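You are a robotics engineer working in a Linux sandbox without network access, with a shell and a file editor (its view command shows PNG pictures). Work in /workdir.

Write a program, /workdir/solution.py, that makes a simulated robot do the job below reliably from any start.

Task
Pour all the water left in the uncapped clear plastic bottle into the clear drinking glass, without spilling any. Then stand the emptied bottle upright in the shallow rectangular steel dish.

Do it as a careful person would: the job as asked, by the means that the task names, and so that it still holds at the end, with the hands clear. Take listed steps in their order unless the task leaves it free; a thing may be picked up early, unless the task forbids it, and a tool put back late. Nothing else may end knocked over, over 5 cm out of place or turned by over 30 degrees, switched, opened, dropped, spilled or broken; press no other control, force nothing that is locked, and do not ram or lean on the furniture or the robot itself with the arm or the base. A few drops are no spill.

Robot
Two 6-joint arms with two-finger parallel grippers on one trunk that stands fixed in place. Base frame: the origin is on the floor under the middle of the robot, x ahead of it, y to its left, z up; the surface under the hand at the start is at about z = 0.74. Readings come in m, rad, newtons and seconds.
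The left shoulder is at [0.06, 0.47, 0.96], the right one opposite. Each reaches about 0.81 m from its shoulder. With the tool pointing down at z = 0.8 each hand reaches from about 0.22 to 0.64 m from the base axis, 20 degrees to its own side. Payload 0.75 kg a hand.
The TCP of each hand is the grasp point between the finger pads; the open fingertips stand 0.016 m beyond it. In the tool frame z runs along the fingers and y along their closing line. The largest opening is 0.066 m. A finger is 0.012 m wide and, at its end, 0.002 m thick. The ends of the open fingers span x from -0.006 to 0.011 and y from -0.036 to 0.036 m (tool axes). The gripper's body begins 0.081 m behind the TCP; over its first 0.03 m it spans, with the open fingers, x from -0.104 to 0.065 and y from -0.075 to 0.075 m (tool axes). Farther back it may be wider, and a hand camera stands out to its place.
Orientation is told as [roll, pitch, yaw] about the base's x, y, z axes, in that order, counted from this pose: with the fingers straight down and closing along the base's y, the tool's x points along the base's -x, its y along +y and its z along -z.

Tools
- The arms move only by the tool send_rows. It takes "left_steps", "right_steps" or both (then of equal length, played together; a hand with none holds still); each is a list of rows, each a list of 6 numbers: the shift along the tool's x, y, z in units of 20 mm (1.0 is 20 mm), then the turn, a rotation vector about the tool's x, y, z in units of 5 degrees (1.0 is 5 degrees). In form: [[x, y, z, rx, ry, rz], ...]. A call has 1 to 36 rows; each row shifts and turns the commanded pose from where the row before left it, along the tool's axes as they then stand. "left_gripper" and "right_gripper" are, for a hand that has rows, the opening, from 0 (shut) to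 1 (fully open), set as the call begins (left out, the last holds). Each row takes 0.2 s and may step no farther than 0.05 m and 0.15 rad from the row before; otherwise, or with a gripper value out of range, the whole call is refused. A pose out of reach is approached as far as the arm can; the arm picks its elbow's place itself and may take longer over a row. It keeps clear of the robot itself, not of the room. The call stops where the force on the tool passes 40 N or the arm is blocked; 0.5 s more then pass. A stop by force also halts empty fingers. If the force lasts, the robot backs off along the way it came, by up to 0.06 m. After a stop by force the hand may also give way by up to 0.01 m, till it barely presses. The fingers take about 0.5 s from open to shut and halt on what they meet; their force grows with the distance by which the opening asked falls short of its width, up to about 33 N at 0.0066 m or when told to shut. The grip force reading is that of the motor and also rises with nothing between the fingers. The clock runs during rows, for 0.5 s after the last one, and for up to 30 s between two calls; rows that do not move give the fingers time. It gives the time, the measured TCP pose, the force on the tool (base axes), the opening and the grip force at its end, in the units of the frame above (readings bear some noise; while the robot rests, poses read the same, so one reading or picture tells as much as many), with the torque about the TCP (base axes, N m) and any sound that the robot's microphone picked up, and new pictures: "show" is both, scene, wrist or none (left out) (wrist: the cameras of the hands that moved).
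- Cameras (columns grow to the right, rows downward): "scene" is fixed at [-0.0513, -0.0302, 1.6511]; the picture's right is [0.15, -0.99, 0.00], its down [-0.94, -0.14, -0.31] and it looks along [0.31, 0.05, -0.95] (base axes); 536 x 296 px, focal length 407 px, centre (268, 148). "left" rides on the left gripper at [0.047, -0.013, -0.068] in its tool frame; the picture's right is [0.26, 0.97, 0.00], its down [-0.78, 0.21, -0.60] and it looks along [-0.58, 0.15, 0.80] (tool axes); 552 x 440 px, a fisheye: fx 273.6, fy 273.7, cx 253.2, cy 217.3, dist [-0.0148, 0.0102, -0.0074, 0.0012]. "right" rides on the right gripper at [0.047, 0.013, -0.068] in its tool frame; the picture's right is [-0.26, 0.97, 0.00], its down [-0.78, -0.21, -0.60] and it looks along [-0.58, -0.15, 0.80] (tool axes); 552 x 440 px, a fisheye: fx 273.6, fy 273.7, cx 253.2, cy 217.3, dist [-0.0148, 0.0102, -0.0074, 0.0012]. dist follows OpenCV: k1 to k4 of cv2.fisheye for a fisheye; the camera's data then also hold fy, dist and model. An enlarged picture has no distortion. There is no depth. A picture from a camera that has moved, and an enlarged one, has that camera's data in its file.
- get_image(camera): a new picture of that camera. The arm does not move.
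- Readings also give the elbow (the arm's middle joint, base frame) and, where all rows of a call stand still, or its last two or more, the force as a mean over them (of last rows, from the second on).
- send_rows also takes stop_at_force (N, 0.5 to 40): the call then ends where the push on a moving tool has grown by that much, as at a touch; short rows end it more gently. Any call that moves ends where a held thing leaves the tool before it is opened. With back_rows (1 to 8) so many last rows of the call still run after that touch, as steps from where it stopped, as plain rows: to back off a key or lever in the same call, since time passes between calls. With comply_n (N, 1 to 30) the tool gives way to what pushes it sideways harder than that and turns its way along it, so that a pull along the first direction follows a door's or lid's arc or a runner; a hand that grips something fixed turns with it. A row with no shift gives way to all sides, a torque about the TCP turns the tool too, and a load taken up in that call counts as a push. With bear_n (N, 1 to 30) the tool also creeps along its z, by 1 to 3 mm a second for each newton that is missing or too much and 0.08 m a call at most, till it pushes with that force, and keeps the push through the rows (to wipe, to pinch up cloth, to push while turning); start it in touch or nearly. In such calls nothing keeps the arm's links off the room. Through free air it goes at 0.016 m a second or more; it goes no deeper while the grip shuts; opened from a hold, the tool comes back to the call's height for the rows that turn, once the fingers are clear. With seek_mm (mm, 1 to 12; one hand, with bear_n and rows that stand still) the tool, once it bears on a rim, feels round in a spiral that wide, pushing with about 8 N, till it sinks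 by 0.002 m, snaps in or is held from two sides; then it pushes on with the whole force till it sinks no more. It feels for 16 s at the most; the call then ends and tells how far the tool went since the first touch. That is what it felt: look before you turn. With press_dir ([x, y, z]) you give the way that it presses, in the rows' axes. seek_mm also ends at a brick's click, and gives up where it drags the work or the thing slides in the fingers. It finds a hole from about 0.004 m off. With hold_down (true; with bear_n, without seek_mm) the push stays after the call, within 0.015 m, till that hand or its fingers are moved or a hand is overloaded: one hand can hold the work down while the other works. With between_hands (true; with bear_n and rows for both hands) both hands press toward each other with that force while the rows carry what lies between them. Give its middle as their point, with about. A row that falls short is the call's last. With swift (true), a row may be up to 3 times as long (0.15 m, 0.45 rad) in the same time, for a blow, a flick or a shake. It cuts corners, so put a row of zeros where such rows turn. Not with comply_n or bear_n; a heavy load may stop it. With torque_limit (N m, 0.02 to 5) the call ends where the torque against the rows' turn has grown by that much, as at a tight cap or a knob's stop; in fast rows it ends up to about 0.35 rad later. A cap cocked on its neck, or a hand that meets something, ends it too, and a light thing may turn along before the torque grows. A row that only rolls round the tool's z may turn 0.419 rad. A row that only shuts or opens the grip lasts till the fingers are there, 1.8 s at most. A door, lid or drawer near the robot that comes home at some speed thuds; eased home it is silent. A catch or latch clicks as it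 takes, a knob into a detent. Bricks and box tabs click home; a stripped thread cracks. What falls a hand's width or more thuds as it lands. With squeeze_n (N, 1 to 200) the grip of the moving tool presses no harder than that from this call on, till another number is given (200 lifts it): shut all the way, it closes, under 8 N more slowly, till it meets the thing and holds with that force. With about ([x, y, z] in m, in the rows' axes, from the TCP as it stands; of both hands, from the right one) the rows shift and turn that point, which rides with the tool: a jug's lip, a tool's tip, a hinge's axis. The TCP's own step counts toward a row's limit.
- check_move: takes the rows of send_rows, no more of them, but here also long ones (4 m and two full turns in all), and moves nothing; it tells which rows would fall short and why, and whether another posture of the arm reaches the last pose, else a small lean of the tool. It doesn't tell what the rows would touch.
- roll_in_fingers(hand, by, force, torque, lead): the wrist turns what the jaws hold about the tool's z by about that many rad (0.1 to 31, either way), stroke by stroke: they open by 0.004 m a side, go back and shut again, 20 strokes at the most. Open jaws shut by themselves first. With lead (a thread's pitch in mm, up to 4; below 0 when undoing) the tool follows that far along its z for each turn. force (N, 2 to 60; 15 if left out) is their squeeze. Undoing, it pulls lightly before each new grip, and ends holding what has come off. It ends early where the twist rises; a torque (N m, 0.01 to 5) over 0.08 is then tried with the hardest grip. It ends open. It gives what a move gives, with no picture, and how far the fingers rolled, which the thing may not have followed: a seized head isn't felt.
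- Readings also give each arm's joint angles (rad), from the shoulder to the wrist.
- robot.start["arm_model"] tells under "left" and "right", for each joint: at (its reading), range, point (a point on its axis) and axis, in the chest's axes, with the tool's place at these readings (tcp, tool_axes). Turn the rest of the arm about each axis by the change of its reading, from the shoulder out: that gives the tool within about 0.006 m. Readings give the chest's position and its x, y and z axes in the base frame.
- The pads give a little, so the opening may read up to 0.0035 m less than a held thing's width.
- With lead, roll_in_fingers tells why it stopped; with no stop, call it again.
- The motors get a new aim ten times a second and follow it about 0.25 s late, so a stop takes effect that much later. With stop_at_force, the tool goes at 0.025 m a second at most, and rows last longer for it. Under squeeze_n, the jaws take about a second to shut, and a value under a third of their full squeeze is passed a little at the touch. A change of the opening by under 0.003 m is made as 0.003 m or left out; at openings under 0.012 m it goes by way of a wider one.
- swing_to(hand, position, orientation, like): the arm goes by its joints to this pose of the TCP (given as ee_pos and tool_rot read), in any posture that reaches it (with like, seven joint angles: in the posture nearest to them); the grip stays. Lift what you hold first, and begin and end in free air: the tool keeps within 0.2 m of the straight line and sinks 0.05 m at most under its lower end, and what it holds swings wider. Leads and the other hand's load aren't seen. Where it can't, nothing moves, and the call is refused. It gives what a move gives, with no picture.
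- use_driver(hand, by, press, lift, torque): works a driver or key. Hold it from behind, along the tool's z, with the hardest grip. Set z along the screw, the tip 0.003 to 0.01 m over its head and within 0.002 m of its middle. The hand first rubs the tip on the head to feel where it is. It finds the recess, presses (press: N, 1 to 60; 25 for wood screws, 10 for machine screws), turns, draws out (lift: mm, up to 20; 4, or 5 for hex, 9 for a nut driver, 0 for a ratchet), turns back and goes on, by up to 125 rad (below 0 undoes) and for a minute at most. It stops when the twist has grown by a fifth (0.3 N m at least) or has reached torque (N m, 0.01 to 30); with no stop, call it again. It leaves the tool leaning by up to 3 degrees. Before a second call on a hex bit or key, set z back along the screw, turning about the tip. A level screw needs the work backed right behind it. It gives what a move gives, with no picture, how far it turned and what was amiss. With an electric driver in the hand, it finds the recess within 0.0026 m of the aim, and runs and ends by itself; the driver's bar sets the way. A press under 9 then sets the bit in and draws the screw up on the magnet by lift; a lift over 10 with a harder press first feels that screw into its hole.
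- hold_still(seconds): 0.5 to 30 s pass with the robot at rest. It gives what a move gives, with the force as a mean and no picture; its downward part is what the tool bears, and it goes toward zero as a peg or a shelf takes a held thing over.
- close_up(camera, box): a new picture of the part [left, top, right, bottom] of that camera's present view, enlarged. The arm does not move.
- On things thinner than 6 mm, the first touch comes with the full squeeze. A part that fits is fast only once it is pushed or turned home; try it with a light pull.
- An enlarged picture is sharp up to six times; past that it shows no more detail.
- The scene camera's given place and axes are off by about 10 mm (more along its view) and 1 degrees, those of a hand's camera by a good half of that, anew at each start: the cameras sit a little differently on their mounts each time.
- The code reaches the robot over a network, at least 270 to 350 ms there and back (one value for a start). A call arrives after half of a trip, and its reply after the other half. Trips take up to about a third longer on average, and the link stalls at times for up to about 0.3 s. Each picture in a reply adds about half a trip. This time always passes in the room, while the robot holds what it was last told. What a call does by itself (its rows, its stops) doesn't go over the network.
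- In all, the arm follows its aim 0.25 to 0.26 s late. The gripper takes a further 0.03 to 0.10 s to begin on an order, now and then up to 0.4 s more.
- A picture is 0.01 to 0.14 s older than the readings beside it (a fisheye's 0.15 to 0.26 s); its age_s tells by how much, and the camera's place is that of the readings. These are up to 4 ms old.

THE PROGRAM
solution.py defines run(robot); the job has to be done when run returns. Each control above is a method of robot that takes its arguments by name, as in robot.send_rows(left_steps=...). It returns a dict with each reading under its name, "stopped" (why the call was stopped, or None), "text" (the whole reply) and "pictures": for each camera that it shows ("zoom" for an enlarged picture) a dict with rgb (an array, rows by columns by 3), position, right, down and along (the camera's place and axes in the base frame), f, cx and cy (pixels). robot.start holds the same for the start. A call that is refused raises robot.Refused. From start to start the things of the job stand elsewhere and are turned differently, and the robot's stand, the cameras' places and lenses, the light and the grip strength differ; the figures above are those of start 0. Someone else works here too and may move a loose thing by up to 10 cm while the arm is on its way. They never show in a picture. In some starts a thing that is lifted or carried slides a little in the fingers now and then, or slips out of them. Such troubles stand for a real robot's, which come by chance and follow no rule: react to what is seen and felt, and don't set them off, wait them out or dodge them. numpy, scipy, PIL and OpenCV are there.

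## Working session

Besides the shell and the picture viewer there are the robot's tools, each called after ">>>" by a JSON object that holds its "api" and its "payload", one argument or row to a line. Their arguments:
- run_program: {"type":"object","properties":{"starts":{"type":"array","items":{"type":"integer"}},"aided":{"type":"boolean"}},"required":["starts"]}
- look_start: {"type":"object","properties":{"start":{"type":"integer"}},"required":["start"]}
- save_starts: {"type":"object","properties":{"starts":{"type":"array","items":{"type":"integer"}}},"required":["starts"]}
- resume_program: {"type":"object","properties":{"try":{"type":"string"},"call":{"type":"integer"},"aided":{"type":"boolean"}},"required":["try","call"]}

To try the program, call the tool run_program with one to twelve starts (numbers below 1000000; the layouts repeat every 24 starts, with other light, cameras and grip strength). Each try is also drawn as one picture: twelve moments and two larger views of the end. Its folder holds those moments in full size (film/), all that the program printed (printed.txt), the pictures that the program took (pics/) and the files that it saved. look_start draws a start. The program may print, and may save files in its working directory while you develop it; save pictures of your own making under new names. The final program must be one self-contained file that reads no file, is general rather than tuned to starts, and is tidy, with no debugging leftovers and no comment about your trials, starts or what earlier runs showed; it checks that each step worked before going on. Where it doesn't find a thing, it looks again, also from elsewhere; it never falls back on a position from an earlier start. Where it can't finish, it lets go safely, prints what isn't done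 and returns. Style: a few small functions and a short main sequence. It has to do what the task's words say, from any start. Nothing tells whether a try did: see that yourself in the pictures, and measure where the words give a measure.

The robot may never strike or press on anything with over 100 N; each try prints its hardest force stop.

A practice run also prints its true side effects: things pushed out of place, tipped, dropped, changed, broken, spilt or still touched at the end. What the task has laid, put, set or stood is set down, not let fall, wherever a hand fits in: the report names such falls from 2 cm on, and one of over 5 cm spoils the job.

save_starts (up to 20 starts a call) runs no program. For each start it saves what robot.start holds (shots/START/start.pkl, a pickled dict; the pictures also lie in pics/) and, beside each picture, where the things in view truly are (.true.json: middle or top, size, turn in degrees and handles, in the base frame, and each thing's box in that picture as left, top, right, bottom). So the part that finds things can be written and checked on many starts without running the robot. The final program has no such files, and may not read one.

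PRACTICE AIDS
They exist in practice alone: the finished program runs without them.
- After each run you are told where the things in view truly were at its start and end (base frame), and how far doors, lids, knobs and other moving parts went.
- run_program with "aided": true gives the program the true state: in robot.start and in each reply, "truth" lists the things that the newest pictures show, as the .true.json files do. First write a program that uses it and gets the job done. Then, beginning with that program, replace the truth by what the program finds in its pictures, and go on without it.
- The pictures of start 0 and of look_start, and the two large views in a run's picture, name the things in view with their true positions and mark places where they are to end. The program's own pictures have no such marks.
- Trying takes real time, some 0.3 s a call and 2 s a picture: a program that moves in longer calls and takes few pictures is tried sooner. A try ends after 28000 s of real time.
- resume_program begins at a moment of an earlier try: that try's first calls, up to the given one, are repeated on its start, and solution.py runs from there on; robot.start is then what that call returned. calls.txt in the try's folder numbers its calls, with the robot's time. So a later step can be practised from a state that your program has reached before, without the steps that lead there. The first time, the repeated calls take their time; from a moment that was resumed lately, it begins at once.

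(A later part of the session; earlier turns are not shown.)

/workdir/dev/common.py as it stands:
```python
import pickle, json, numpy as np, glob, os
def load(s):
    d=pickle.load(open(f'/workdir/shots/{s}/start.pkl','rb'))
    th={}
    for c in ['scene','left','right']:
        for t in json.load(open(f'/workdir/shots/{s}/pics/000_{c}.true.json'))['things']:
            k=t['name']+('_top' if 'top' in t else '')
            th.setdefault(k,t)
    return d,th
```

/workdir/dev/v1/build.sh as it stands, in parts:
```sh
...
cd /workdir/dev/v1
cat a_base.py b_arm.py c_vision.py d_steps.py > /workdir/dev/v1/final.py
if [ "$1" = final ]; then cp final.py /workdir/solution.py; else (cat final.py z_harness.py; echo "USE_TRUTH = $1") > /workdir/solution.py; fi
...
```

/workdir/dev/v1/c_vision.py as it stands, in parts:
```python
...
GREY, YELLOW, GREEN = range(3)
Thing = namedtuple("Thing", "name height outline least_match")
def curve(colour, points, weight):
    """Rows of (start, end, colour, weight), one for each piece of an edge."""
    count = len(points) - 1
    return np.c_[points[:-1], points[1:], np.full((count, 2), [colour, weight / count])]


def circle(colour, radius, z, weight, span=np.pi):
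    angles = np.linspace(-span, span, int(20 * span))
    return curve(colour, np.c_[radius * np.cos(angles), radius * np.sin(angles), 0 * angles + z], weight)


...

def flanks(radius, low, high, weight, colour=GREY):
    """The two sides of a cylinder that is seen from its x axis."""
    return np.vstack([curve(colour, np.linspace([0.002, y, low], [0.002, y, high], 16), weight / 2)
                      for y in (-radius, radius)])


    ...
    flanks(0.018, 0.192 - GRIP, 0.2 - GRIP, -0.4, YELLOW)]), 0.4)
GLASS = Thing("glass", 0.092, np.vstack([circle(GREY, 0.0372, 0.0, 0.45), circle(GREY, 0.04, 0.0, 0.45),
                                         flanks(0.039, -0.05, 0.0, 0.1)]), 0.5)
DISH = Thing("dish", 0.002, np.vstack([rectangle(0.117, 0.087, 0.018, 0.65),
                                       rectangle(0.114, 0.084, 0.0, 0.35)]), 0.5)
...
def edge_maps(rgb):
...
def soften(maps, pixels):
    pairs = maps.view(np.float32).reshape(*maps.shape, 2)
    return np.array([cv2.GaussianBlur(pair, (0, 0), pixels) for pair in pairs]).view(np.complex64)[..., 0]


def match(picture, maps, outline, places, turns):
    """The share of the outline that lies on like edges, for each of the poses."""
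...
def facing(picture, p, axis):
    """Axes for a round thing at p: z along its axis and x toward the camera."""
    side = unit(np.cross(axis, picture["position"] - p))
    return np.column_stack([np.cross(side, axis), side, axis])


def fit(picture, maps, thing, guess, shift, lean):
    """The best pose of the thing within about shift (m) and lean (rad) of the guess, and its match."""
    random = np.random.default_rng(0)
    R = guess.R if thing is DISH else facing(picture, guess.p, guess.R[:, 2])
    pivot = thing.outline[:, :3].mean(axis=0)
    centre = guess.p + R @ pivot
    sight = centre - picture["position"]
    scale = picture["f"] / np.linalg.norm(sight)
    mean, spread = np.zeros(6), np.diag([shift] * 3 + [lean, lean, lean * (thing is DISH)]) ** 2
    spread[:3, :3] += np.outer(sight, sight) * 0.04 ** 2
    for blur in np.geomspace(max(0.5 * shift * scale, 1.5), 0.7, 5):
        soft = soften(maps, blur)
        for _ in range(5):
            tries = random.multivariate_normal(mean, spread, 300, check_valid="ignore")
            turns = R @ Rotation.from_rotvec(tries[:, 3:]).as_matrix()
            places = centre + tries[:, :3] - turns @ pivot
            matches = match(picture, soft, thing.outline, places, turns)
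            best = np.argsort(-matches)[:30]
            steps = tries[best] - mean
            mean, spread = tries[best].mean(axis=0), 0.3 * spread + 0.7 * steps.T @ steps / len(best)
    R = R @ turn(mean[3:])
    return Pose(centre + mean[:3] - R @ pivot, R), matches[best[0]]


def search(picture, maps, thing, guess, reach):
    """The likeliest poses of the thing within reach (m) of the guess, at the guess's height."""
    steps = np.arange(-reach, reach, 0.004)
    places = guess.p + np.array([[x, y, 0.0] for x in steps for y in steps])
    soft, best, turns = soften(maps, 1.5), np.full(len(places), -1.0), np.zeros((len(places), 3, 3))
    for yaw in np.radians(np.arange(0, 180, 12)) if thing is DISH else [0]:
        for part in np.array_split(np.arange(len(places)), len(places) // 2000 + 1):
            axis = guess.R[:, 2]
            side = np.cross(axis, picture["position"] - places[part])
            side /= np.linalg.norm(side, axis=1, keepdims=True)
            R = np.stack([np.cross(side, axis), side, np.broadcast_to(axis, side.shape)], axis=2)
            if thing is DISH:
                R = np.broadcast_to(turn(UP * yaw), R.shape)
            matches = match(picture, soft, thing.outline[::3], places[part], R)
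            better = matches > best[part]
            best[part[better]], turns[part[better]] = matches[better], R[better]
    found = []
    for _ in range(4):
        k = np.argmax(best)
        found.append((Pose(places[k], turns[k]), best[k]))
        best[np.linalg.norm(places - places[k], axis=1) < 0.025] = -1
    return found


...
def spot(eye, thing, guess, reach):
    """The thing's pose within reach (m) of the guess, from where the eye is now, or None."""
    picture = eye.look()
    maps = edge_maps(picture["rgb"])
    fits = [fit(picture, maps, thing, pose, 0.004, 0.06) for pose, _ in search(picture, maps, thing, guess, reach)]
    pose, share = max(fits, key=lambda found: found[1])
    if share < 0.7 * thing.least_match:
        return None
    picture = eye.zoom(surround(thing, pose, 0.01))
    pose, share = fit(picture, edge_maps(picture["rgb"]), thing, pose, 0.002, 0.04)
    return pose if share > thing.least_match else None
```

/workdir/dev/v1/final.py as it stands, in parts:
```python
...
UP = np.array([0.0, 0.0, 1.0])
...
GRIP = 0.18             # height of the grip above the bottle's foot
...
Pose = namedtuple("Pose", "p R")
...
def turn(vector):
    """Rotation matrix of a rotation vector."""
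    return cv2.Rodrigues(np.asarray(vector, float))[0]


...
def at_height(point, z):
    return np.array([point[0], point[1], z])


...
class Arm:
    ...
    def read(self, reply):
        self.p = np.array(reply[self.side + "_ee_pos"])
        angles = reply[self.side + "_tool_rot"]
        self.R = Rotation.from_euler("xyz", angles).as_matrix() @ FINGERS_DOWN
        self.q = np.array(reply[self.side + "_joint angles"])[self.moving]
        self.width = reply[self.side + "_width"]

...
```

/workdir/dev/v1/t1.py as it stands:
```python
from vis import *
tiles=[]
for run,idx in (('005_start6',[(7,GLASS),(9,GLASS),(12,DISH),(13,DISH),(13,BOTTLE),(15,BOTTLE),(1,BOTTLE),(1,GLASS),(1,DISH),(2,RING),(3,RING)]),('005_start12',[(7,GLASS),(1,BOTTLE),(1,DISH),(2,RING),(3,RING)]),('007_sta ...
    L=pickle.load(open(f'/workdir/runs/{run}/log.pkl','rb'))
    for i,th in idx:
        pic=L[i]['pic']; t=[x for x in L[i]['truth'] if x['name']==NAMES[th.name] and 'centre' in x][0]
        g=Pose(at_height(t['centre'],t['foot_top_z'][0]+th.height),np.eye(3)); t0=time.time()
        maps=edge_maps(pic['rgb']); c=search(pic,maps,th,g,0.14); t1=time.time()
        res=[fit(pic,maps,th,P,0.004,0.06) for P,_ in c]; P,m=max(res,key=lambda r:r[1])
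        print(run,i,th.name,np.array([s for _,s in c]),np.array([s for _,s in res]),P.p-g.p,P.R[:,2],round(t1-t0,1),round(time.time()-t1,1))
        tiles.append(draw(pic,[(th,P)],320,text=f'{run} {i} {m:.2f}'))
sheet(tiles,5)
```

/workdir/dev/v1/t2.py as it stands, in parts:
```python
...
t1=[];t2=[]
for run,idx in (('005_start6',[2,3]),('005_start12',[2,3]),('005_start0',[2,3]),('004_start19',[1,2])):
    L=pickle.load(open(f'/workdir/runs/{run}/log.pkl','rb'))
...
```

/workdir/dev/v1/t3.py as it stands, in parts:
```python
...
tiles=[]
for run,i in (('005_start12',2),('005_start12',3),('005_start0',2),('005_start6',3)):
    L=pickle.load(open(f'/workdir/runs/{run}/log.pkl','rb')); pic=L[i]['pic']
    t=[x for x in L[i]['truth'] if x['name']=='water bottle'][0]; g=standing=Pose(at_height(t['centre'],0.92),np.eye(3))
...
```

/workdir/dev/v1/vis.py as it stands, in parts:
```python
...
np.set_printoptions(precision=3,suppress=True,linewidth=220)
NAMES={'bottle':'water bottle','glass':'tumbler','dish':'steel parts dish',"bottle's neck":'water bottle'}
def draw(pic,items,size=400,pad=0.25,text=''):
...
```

View /workdir/dev/w.png

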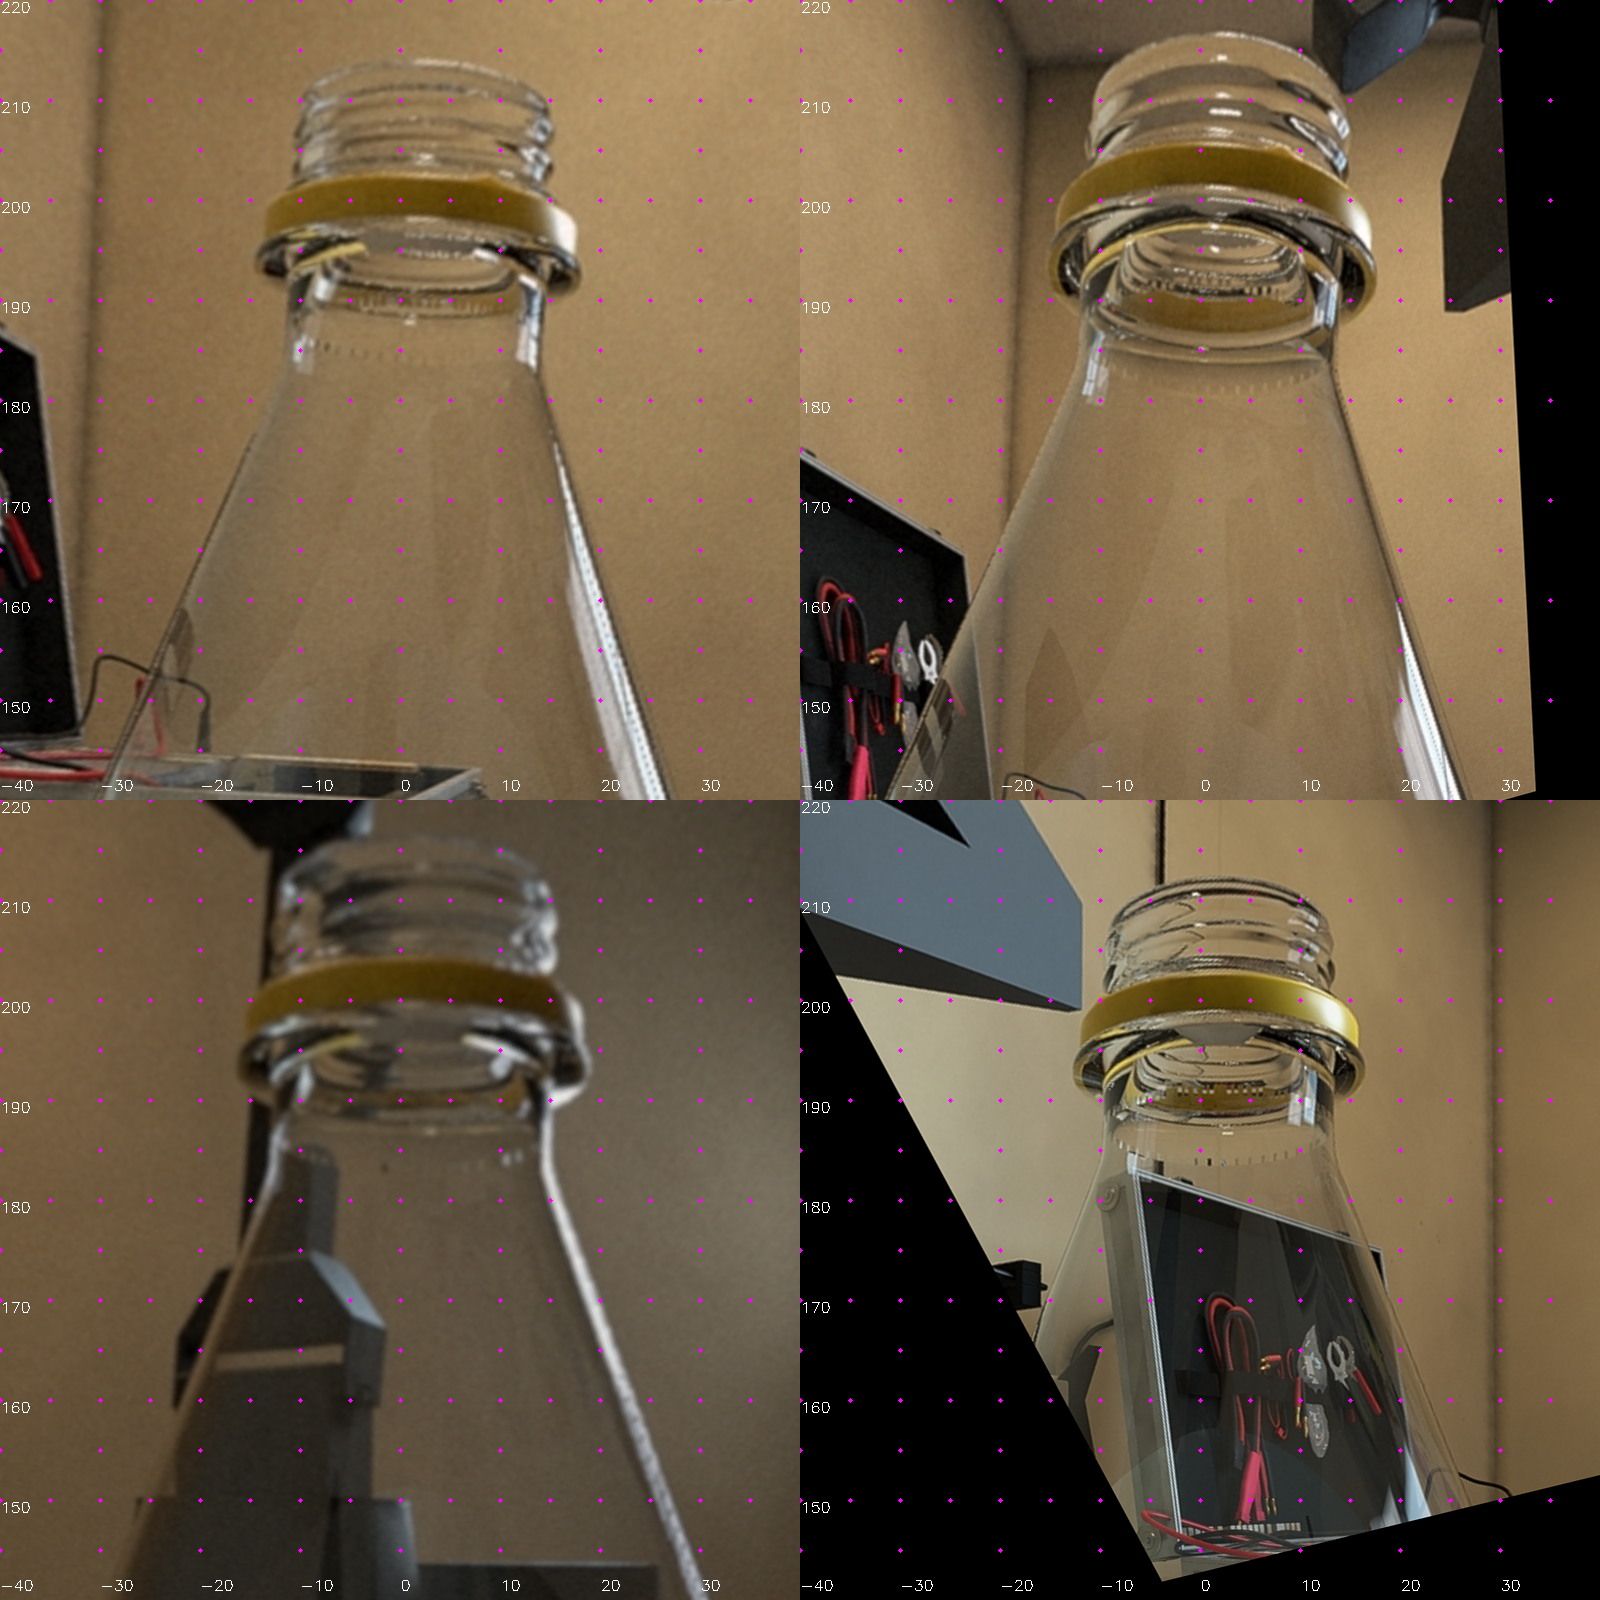

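```bash
cd /workdir/dev/v1 && python - <<'EOF'
s=open('c_vision.py').read()
a=s.index('def flanks'); b=s.index('GLASS = Thing')
s=s[:a]+'''def flanks(low, high, weight):
    """The two sides of a round body, seen from its x axis, between two (radius, z)."""
    return np.vstack([curve(GREY, np.linspace([0.002, side * low[0], low[1]],
                                              [0.002, side * high[0], high[1]], 16), weight / 2)
                      for side in (-1, 1)])


# Origins: the grip on the bottle's axis, the middle of the glass's rim, the dish's floor.
BOTTLE = Thing("bottle", GRIP, np.vstack([
    circle(YELLOW, 0.0155, 0.2 - GRIP, 0.3),
    circle(GREEN, 0.032, 0.112 - GRIP, 0.3), circle(GREEN, 0.032, 0.064 - GRIP, 0.2, 1.4),
    flanks((0.032, 0.05 - GRIP), (0.032, 0.125 - GRIP), 0.2)]), 0.35)
RING = Thing("bottle's neck", GRIP, np.vstack([
    circle(YELLOW, 0.0155, 0.199 - GRIP, 0.2, 1.2), circle(YELLOW, 0.0155, 0.2013 - GRIP, 0.2, 1.2),
    circle(GREY, 0.0165, 0.1965 - GRIP, 0.2, 2.1), circle(GREY, 0.0125, 0.213 - GRIP, 0.1, 1.3),
    flanks((0.0155, 0.198 - GRIP), (0.0155, 0.202 - GRIP), 0.08),
    flanks((0.0128, 0.187 - GRIP), (0.0128, 0.192 - GRIP), 0.07),
    flanks((0.0255, 0.153 - GRIP), (0.0135, 0.185 - GRIP), 0.15)]), 0.45)
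'''+s[b:]
s=s.replace("flanks(0.039, -0.05, 0.0, 0.1)","flanks((0.037, -0.05), (0.0395, -0.005), 0.1)")
a=s.index('def fit'); b=s.index('def search')
s=s[:a]+'''def fit(picture, maps, thing, guess, shift, lean):
    """The best pose of the thing within about shift (m) and lean (rad) of the guess, and its match."""
    random = np.random.default_rng(0)
    R = guess.R if thing is DISH else facing(picture, guess.p, guess.R[:, 2])
    pivot = thing.outline[:, :3].mean(axis=0)
    centre = guess.p + R @ pivot
    sight = centre - picture["position"]
    scale = picture["f"] / np.linalg.norm(sight)
    spread = np.diag([shift] * 3 + [lean, lean, lean * (thing is DISH)]) ** 2
    spread[:3, :3] += np.outer(sight, sight) * 0.02 ** 2
    runs = [(np.r_[sight * nearer, 0, 0, 0], spread) for nearer in (-0.08, -0.04, 0, 0.04, 0.08)]
    for blur in np.repeat(np.geomspace(max(0.5 * shift * scale, 1.5), 0.7, 4), 5):
        soft, shares = soften(maps, blur), []
        for k, (mean, spread) in enumerate(runs):
            tries = random.multivariate_normal(mean, spread, 150, check_valid="ignore")
            turns = R @ Rotation.from_rotvec(tries[:, 3:]).as_matrix()
            matches = match(picture, soft, thing.outline, centre + tries[:, :3] - turns @ pivot, turns)
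            matches -= 0.003 * (np.linalg.norm(tries[:, 3:], axis=1) / lean) ** 2
            best = tries[np.argsort(-matches)[:20]]
            runs[k] = best.mean(axis=0), 0.3 * spread + 0.7 * (best - mean).T @ (best - mean) / len(best)
            shares.append(matches.max())
    mean = runs[np.argmax(shares)][0]
    R = R @ turn(mean[3:])
    return Pose(centre + mean[:3] - R @ pivot, R), max(shares)


'''+s[b:]
s=s.replace("for pose, _ in search(picture, maps, thing, guess, reach)]","for pose, _ in search(picture, maps, thing, guess, reach)[:3]]")
open('c_vision.py','w').write(s)
EOF
python t1.py
```

```text
005_start6 7 glass [0.625 0.258 0.241 0.158] [0.891 0.304 0.326 0.267] [-0.004 -0.005 -0.008] [ 0.009 -0.003  1.   ] 0.1 1.4
005_start6 9 glass [0.602 0.201 0.195 0.178] [0.885 0.295 0.387 0.352] [-0.005 -0.006 -0.007] [0.007 0.005 1.   ] 0.1 1.3
005_start6 12 dish [0.514 0.232 0.229 0.202] [0.829 0.818 0.829 0.361] [-0.002  0.008 -0.029] [-0.042 -0.061  0.997] 0.4 1.1
005_start6 13 dish [0.39  0.263 0.26  0.254] [0.581 0.376 0.32  0.387] [-0.01   0.    -0.011] [0.011 0.015 1.   ] 0.3 1.1
005_start6 13 bottle [0.246 0.113 0.105 0.077] [0.429 0.426 0.154 0.092] [-0.008  0.005 -0.006] [-0.013  0.058  0.998] 0.1 1.5
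005_start6 15 bottle [0.289 0.149 0.119 0.071] [0.508 0.295 0.508 0.14 ] [-0.005  0.003 -0.011] [ 0.027 -0.     1.   ] 0.1 1.4
005_start6 1 bottle [0.142 0.129 0.088 0.087] [0.247 0.17  0.161 0.149] [-0.012 -0.002 -0.013] [0.041 0.052 0.998] 0.0 1.4
005_start6 1 glass [0.733 0.338 0.181 0.162] [0.848 0.545 0.851 0.203] [-0.022 -0.003 -0.003] [ 0.075 -0.028  0.997] 0.0 1.3
005_start6 1 dish [0.534 0.261 0.256 0.24 ] [0.696 0.412 0.705 0.255] [-0.009 -0.006 -0.013] [-0.02   0.042  0.999] 0.4 1.1
005_start6 2 bottle's neck [0.561 0.219 0.21  0.209] [0.685 0.659 0.658 0.684] [ 0.056 -0.031  0.002] [ 0.067 -0.     0.998] 0.1 1.7
005_start6 3 bottle's neck [0.475 0.228 0.158 0.11 ] [0.664 0.661 0.206 0.144] [ 0.04  -0.013  0.004] [-0.018  0.076  0.997] 0.1 1.9
005_start12 7 glass [0.649 0.185 0.143 0.127] [0.876 0.219 0.225 0.198] [ 0.012  0.017 -0.001] [ 0.029 -0.03   0.999] 0.0 1.4
005_start12 1 bottle [0.096 0.092 0.088 0.084] [0.155 0.183 0.155 0.14 ] [ 0.55   0.29  -0.348] [0.16  0.109 0.981] 0.0 1.6
005_start12 1 dish [0.523 0.3   0.21  0.2  ] [0.674 0.673 0.33  0.521] [ 0.004 -0.004  0.007] [0.001 0.028 1.   ] 0.4 1.2
005_start12 2 bottle's neck [0.304 0.131 0.131 0.129] [0.639 0.235 0.187 0.234] [-0.014 -0.026  0.012] [-0.009  0.015  1.   ] 0.1 1.9
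005_start12 3 bottle's neck [0.347 0.196 0.142 0.125] [0.691 0.686 0.209 0.206] [-0.015 -0.005  0.004] [-0.067  0.048  0.997] 0.1 2.0
007_start0 0 bottle [0.279 0.199 0.117 0.102] [0.439 0.284 0.151 0.144] [-0.006 -0.003 -0.025] [0.009 0.086 0.996] 0.1 1.6
007_start0 0 glass [0.367 0.318 0.298 0.278] [0.657 0.471 0.389 0.43 ] [-0.006 -0.005 -0.023] [0.018 0.049 0.999] 0.0 1.3
007_start12 0 bottle [0.281 0.147 0.131 0.105] [0.459 0.462 0.287 0.16 ] [ 0.009  0.016 -0.011] [0.044 0.014 0.999] 0.0 1.5
007_start12 0 glass [0.277 0.157 0.126 0.125] [0.435 0.277 0.231 0.208] [ 0.022  0.057 -0.019] [ 0.026 -0.051  0.998] 0.0 1.5
```

View /workdir/dev/w.png

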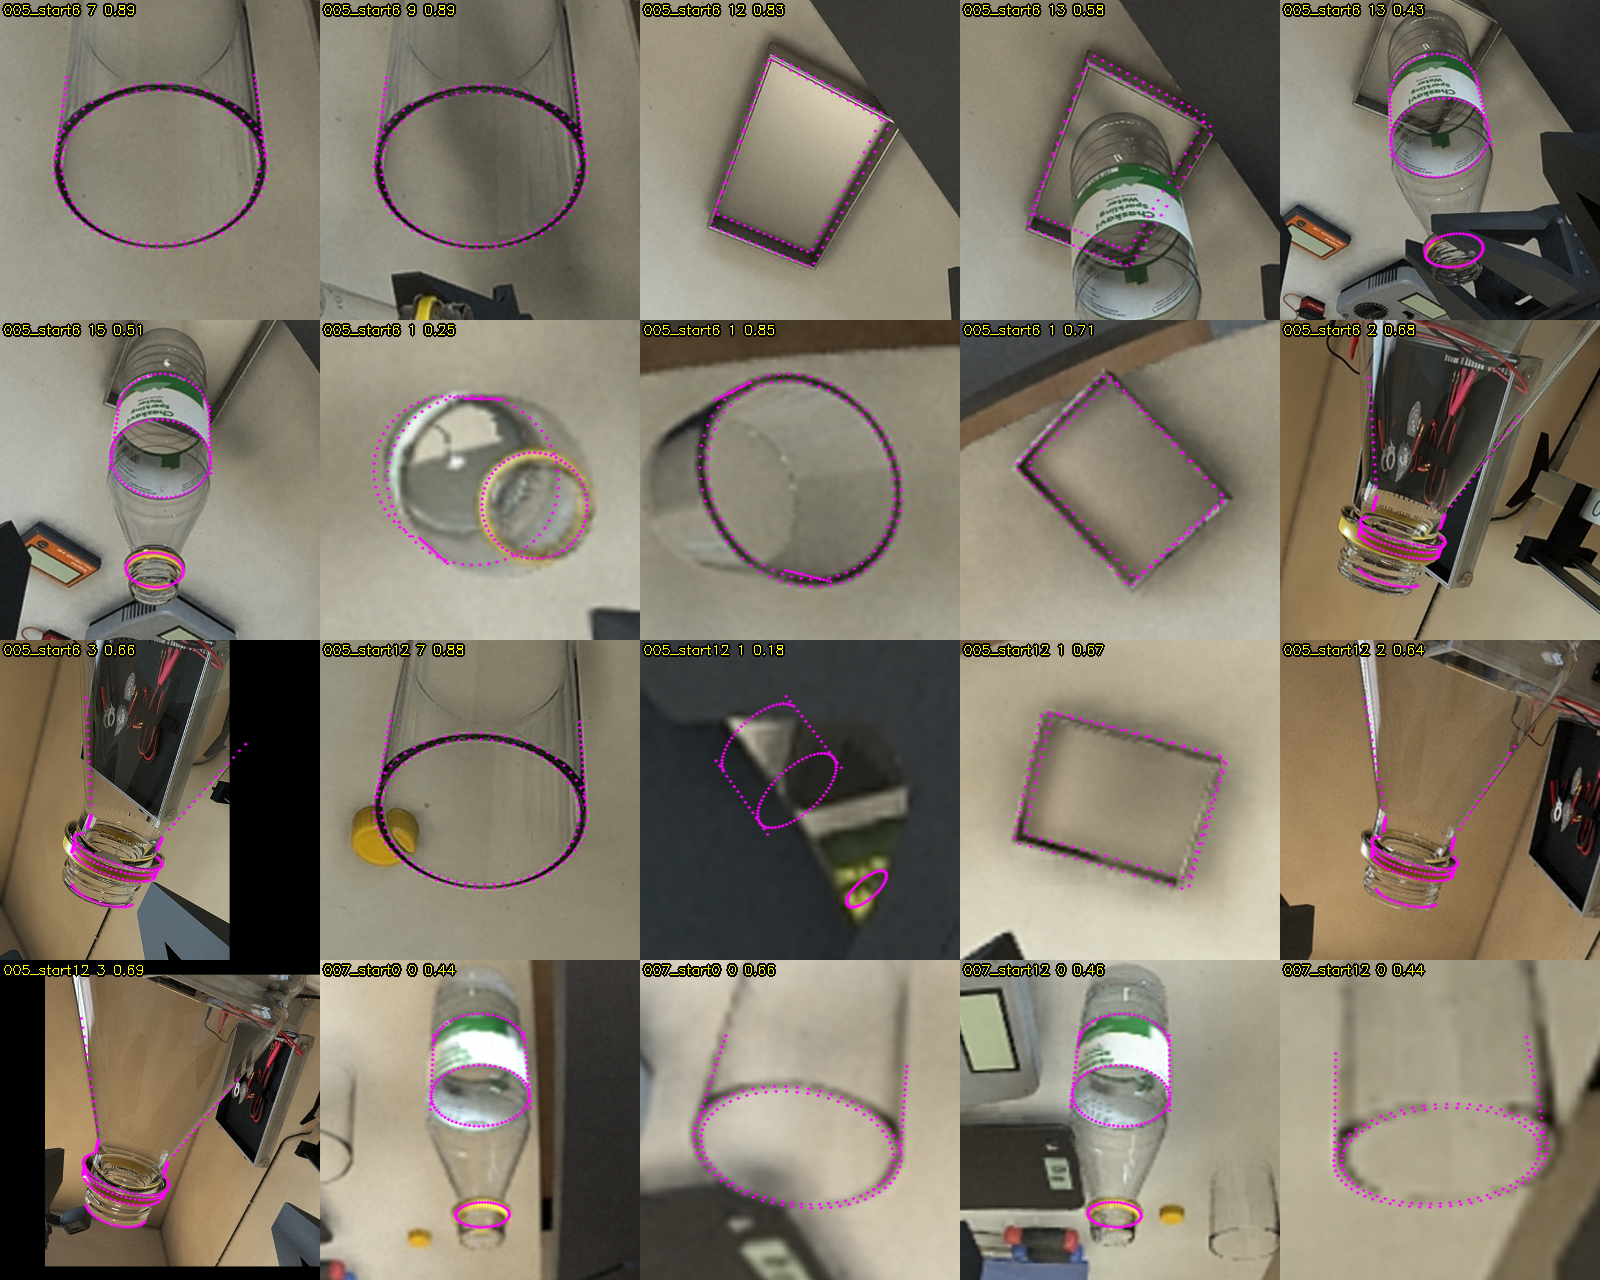

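```bash
cd /workdir/dev/v1 && cat > t4.py <<'EOF'
from vis import *
import matplotlib; matplotlib.use('Agg'); import matplotlib.pyplot as plt
fig,ax=plt.subplots(2,4,figsize=(16,8)); ax=ax.ravel(); n=0
for run,idx in (('005_start6',[2,3]),('005_start12',[2,3]),('005_start0',[2,3]),('004_start19',[1,2])):
  L=pickle.load(open(f'/workdir/runs/{run}/log.pkl','rb'))
  for i in idx:
    pic=L[i]['pic']; t=[x for x in L[i]['truth'] if x['name']=='water bottle'][0]; g=Pose(at_height(t['centre'],0.92),np.eye(3))
    maps=edge_maps(pic['rgb']); c=search(pic,maps,RING,g,0.05); P,m=fit(pic,maps,RING,c[0][0],0.002,0.03)
    ring=P.p+0.02*P.R[:,2]; ray=ring-pic['position']; d=np.linalg.norm((g.p-pic['position'])[:2]); ray=ray*d/np.linalg.norm(ray[:2])
    soft=soften(maps,1.0); rng=np.random.default_rng(0); fs=np.arange(0.8,1.3,0.02); out=[]
    for f in fs:
        R=facing(pic,ring,UP); N=4000; w=rng.normal(0,0.04,(N,3))*[1,1,0]; T=R@Rotation.from_rotvec(w).as_matrix()
        pl=pic['position']+ray*f+rng.uniform(-1,1,(N,1))*0.004*R[:,1]+rng.uniform(-1,1,(N,1))*0.0015*UP-0.02*T[:,:,2]
        o=RING.outline; sg=match(pic,soft,o[o[:,6]==0],pl,T); sy=match(pic,soft,o[o[:,6]==1],pl,T); out.append((sg.max(),(0.6*sg+0.4*sy).max()))
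    ax[n].plot(fs,out); ax[n].set_title(f'{run} {i}'); ax[n].grid(); n+=1
plt.tight_layout(); plt.savefig('/workdir/dev/w.png',dpi=70)
EOF
python t4.py
```

```text
Traceback (most recent call last):
  File "/workdir/dev/v1/t4.py", line 2, in <module>
    import matplotlib; matplotlib.use('Agg'); import matplotlib.pyplot as plt
    ^^^^^^^^^^^^^^^^^
ModuleNotFoundError: No module named 'matplotlib'
```

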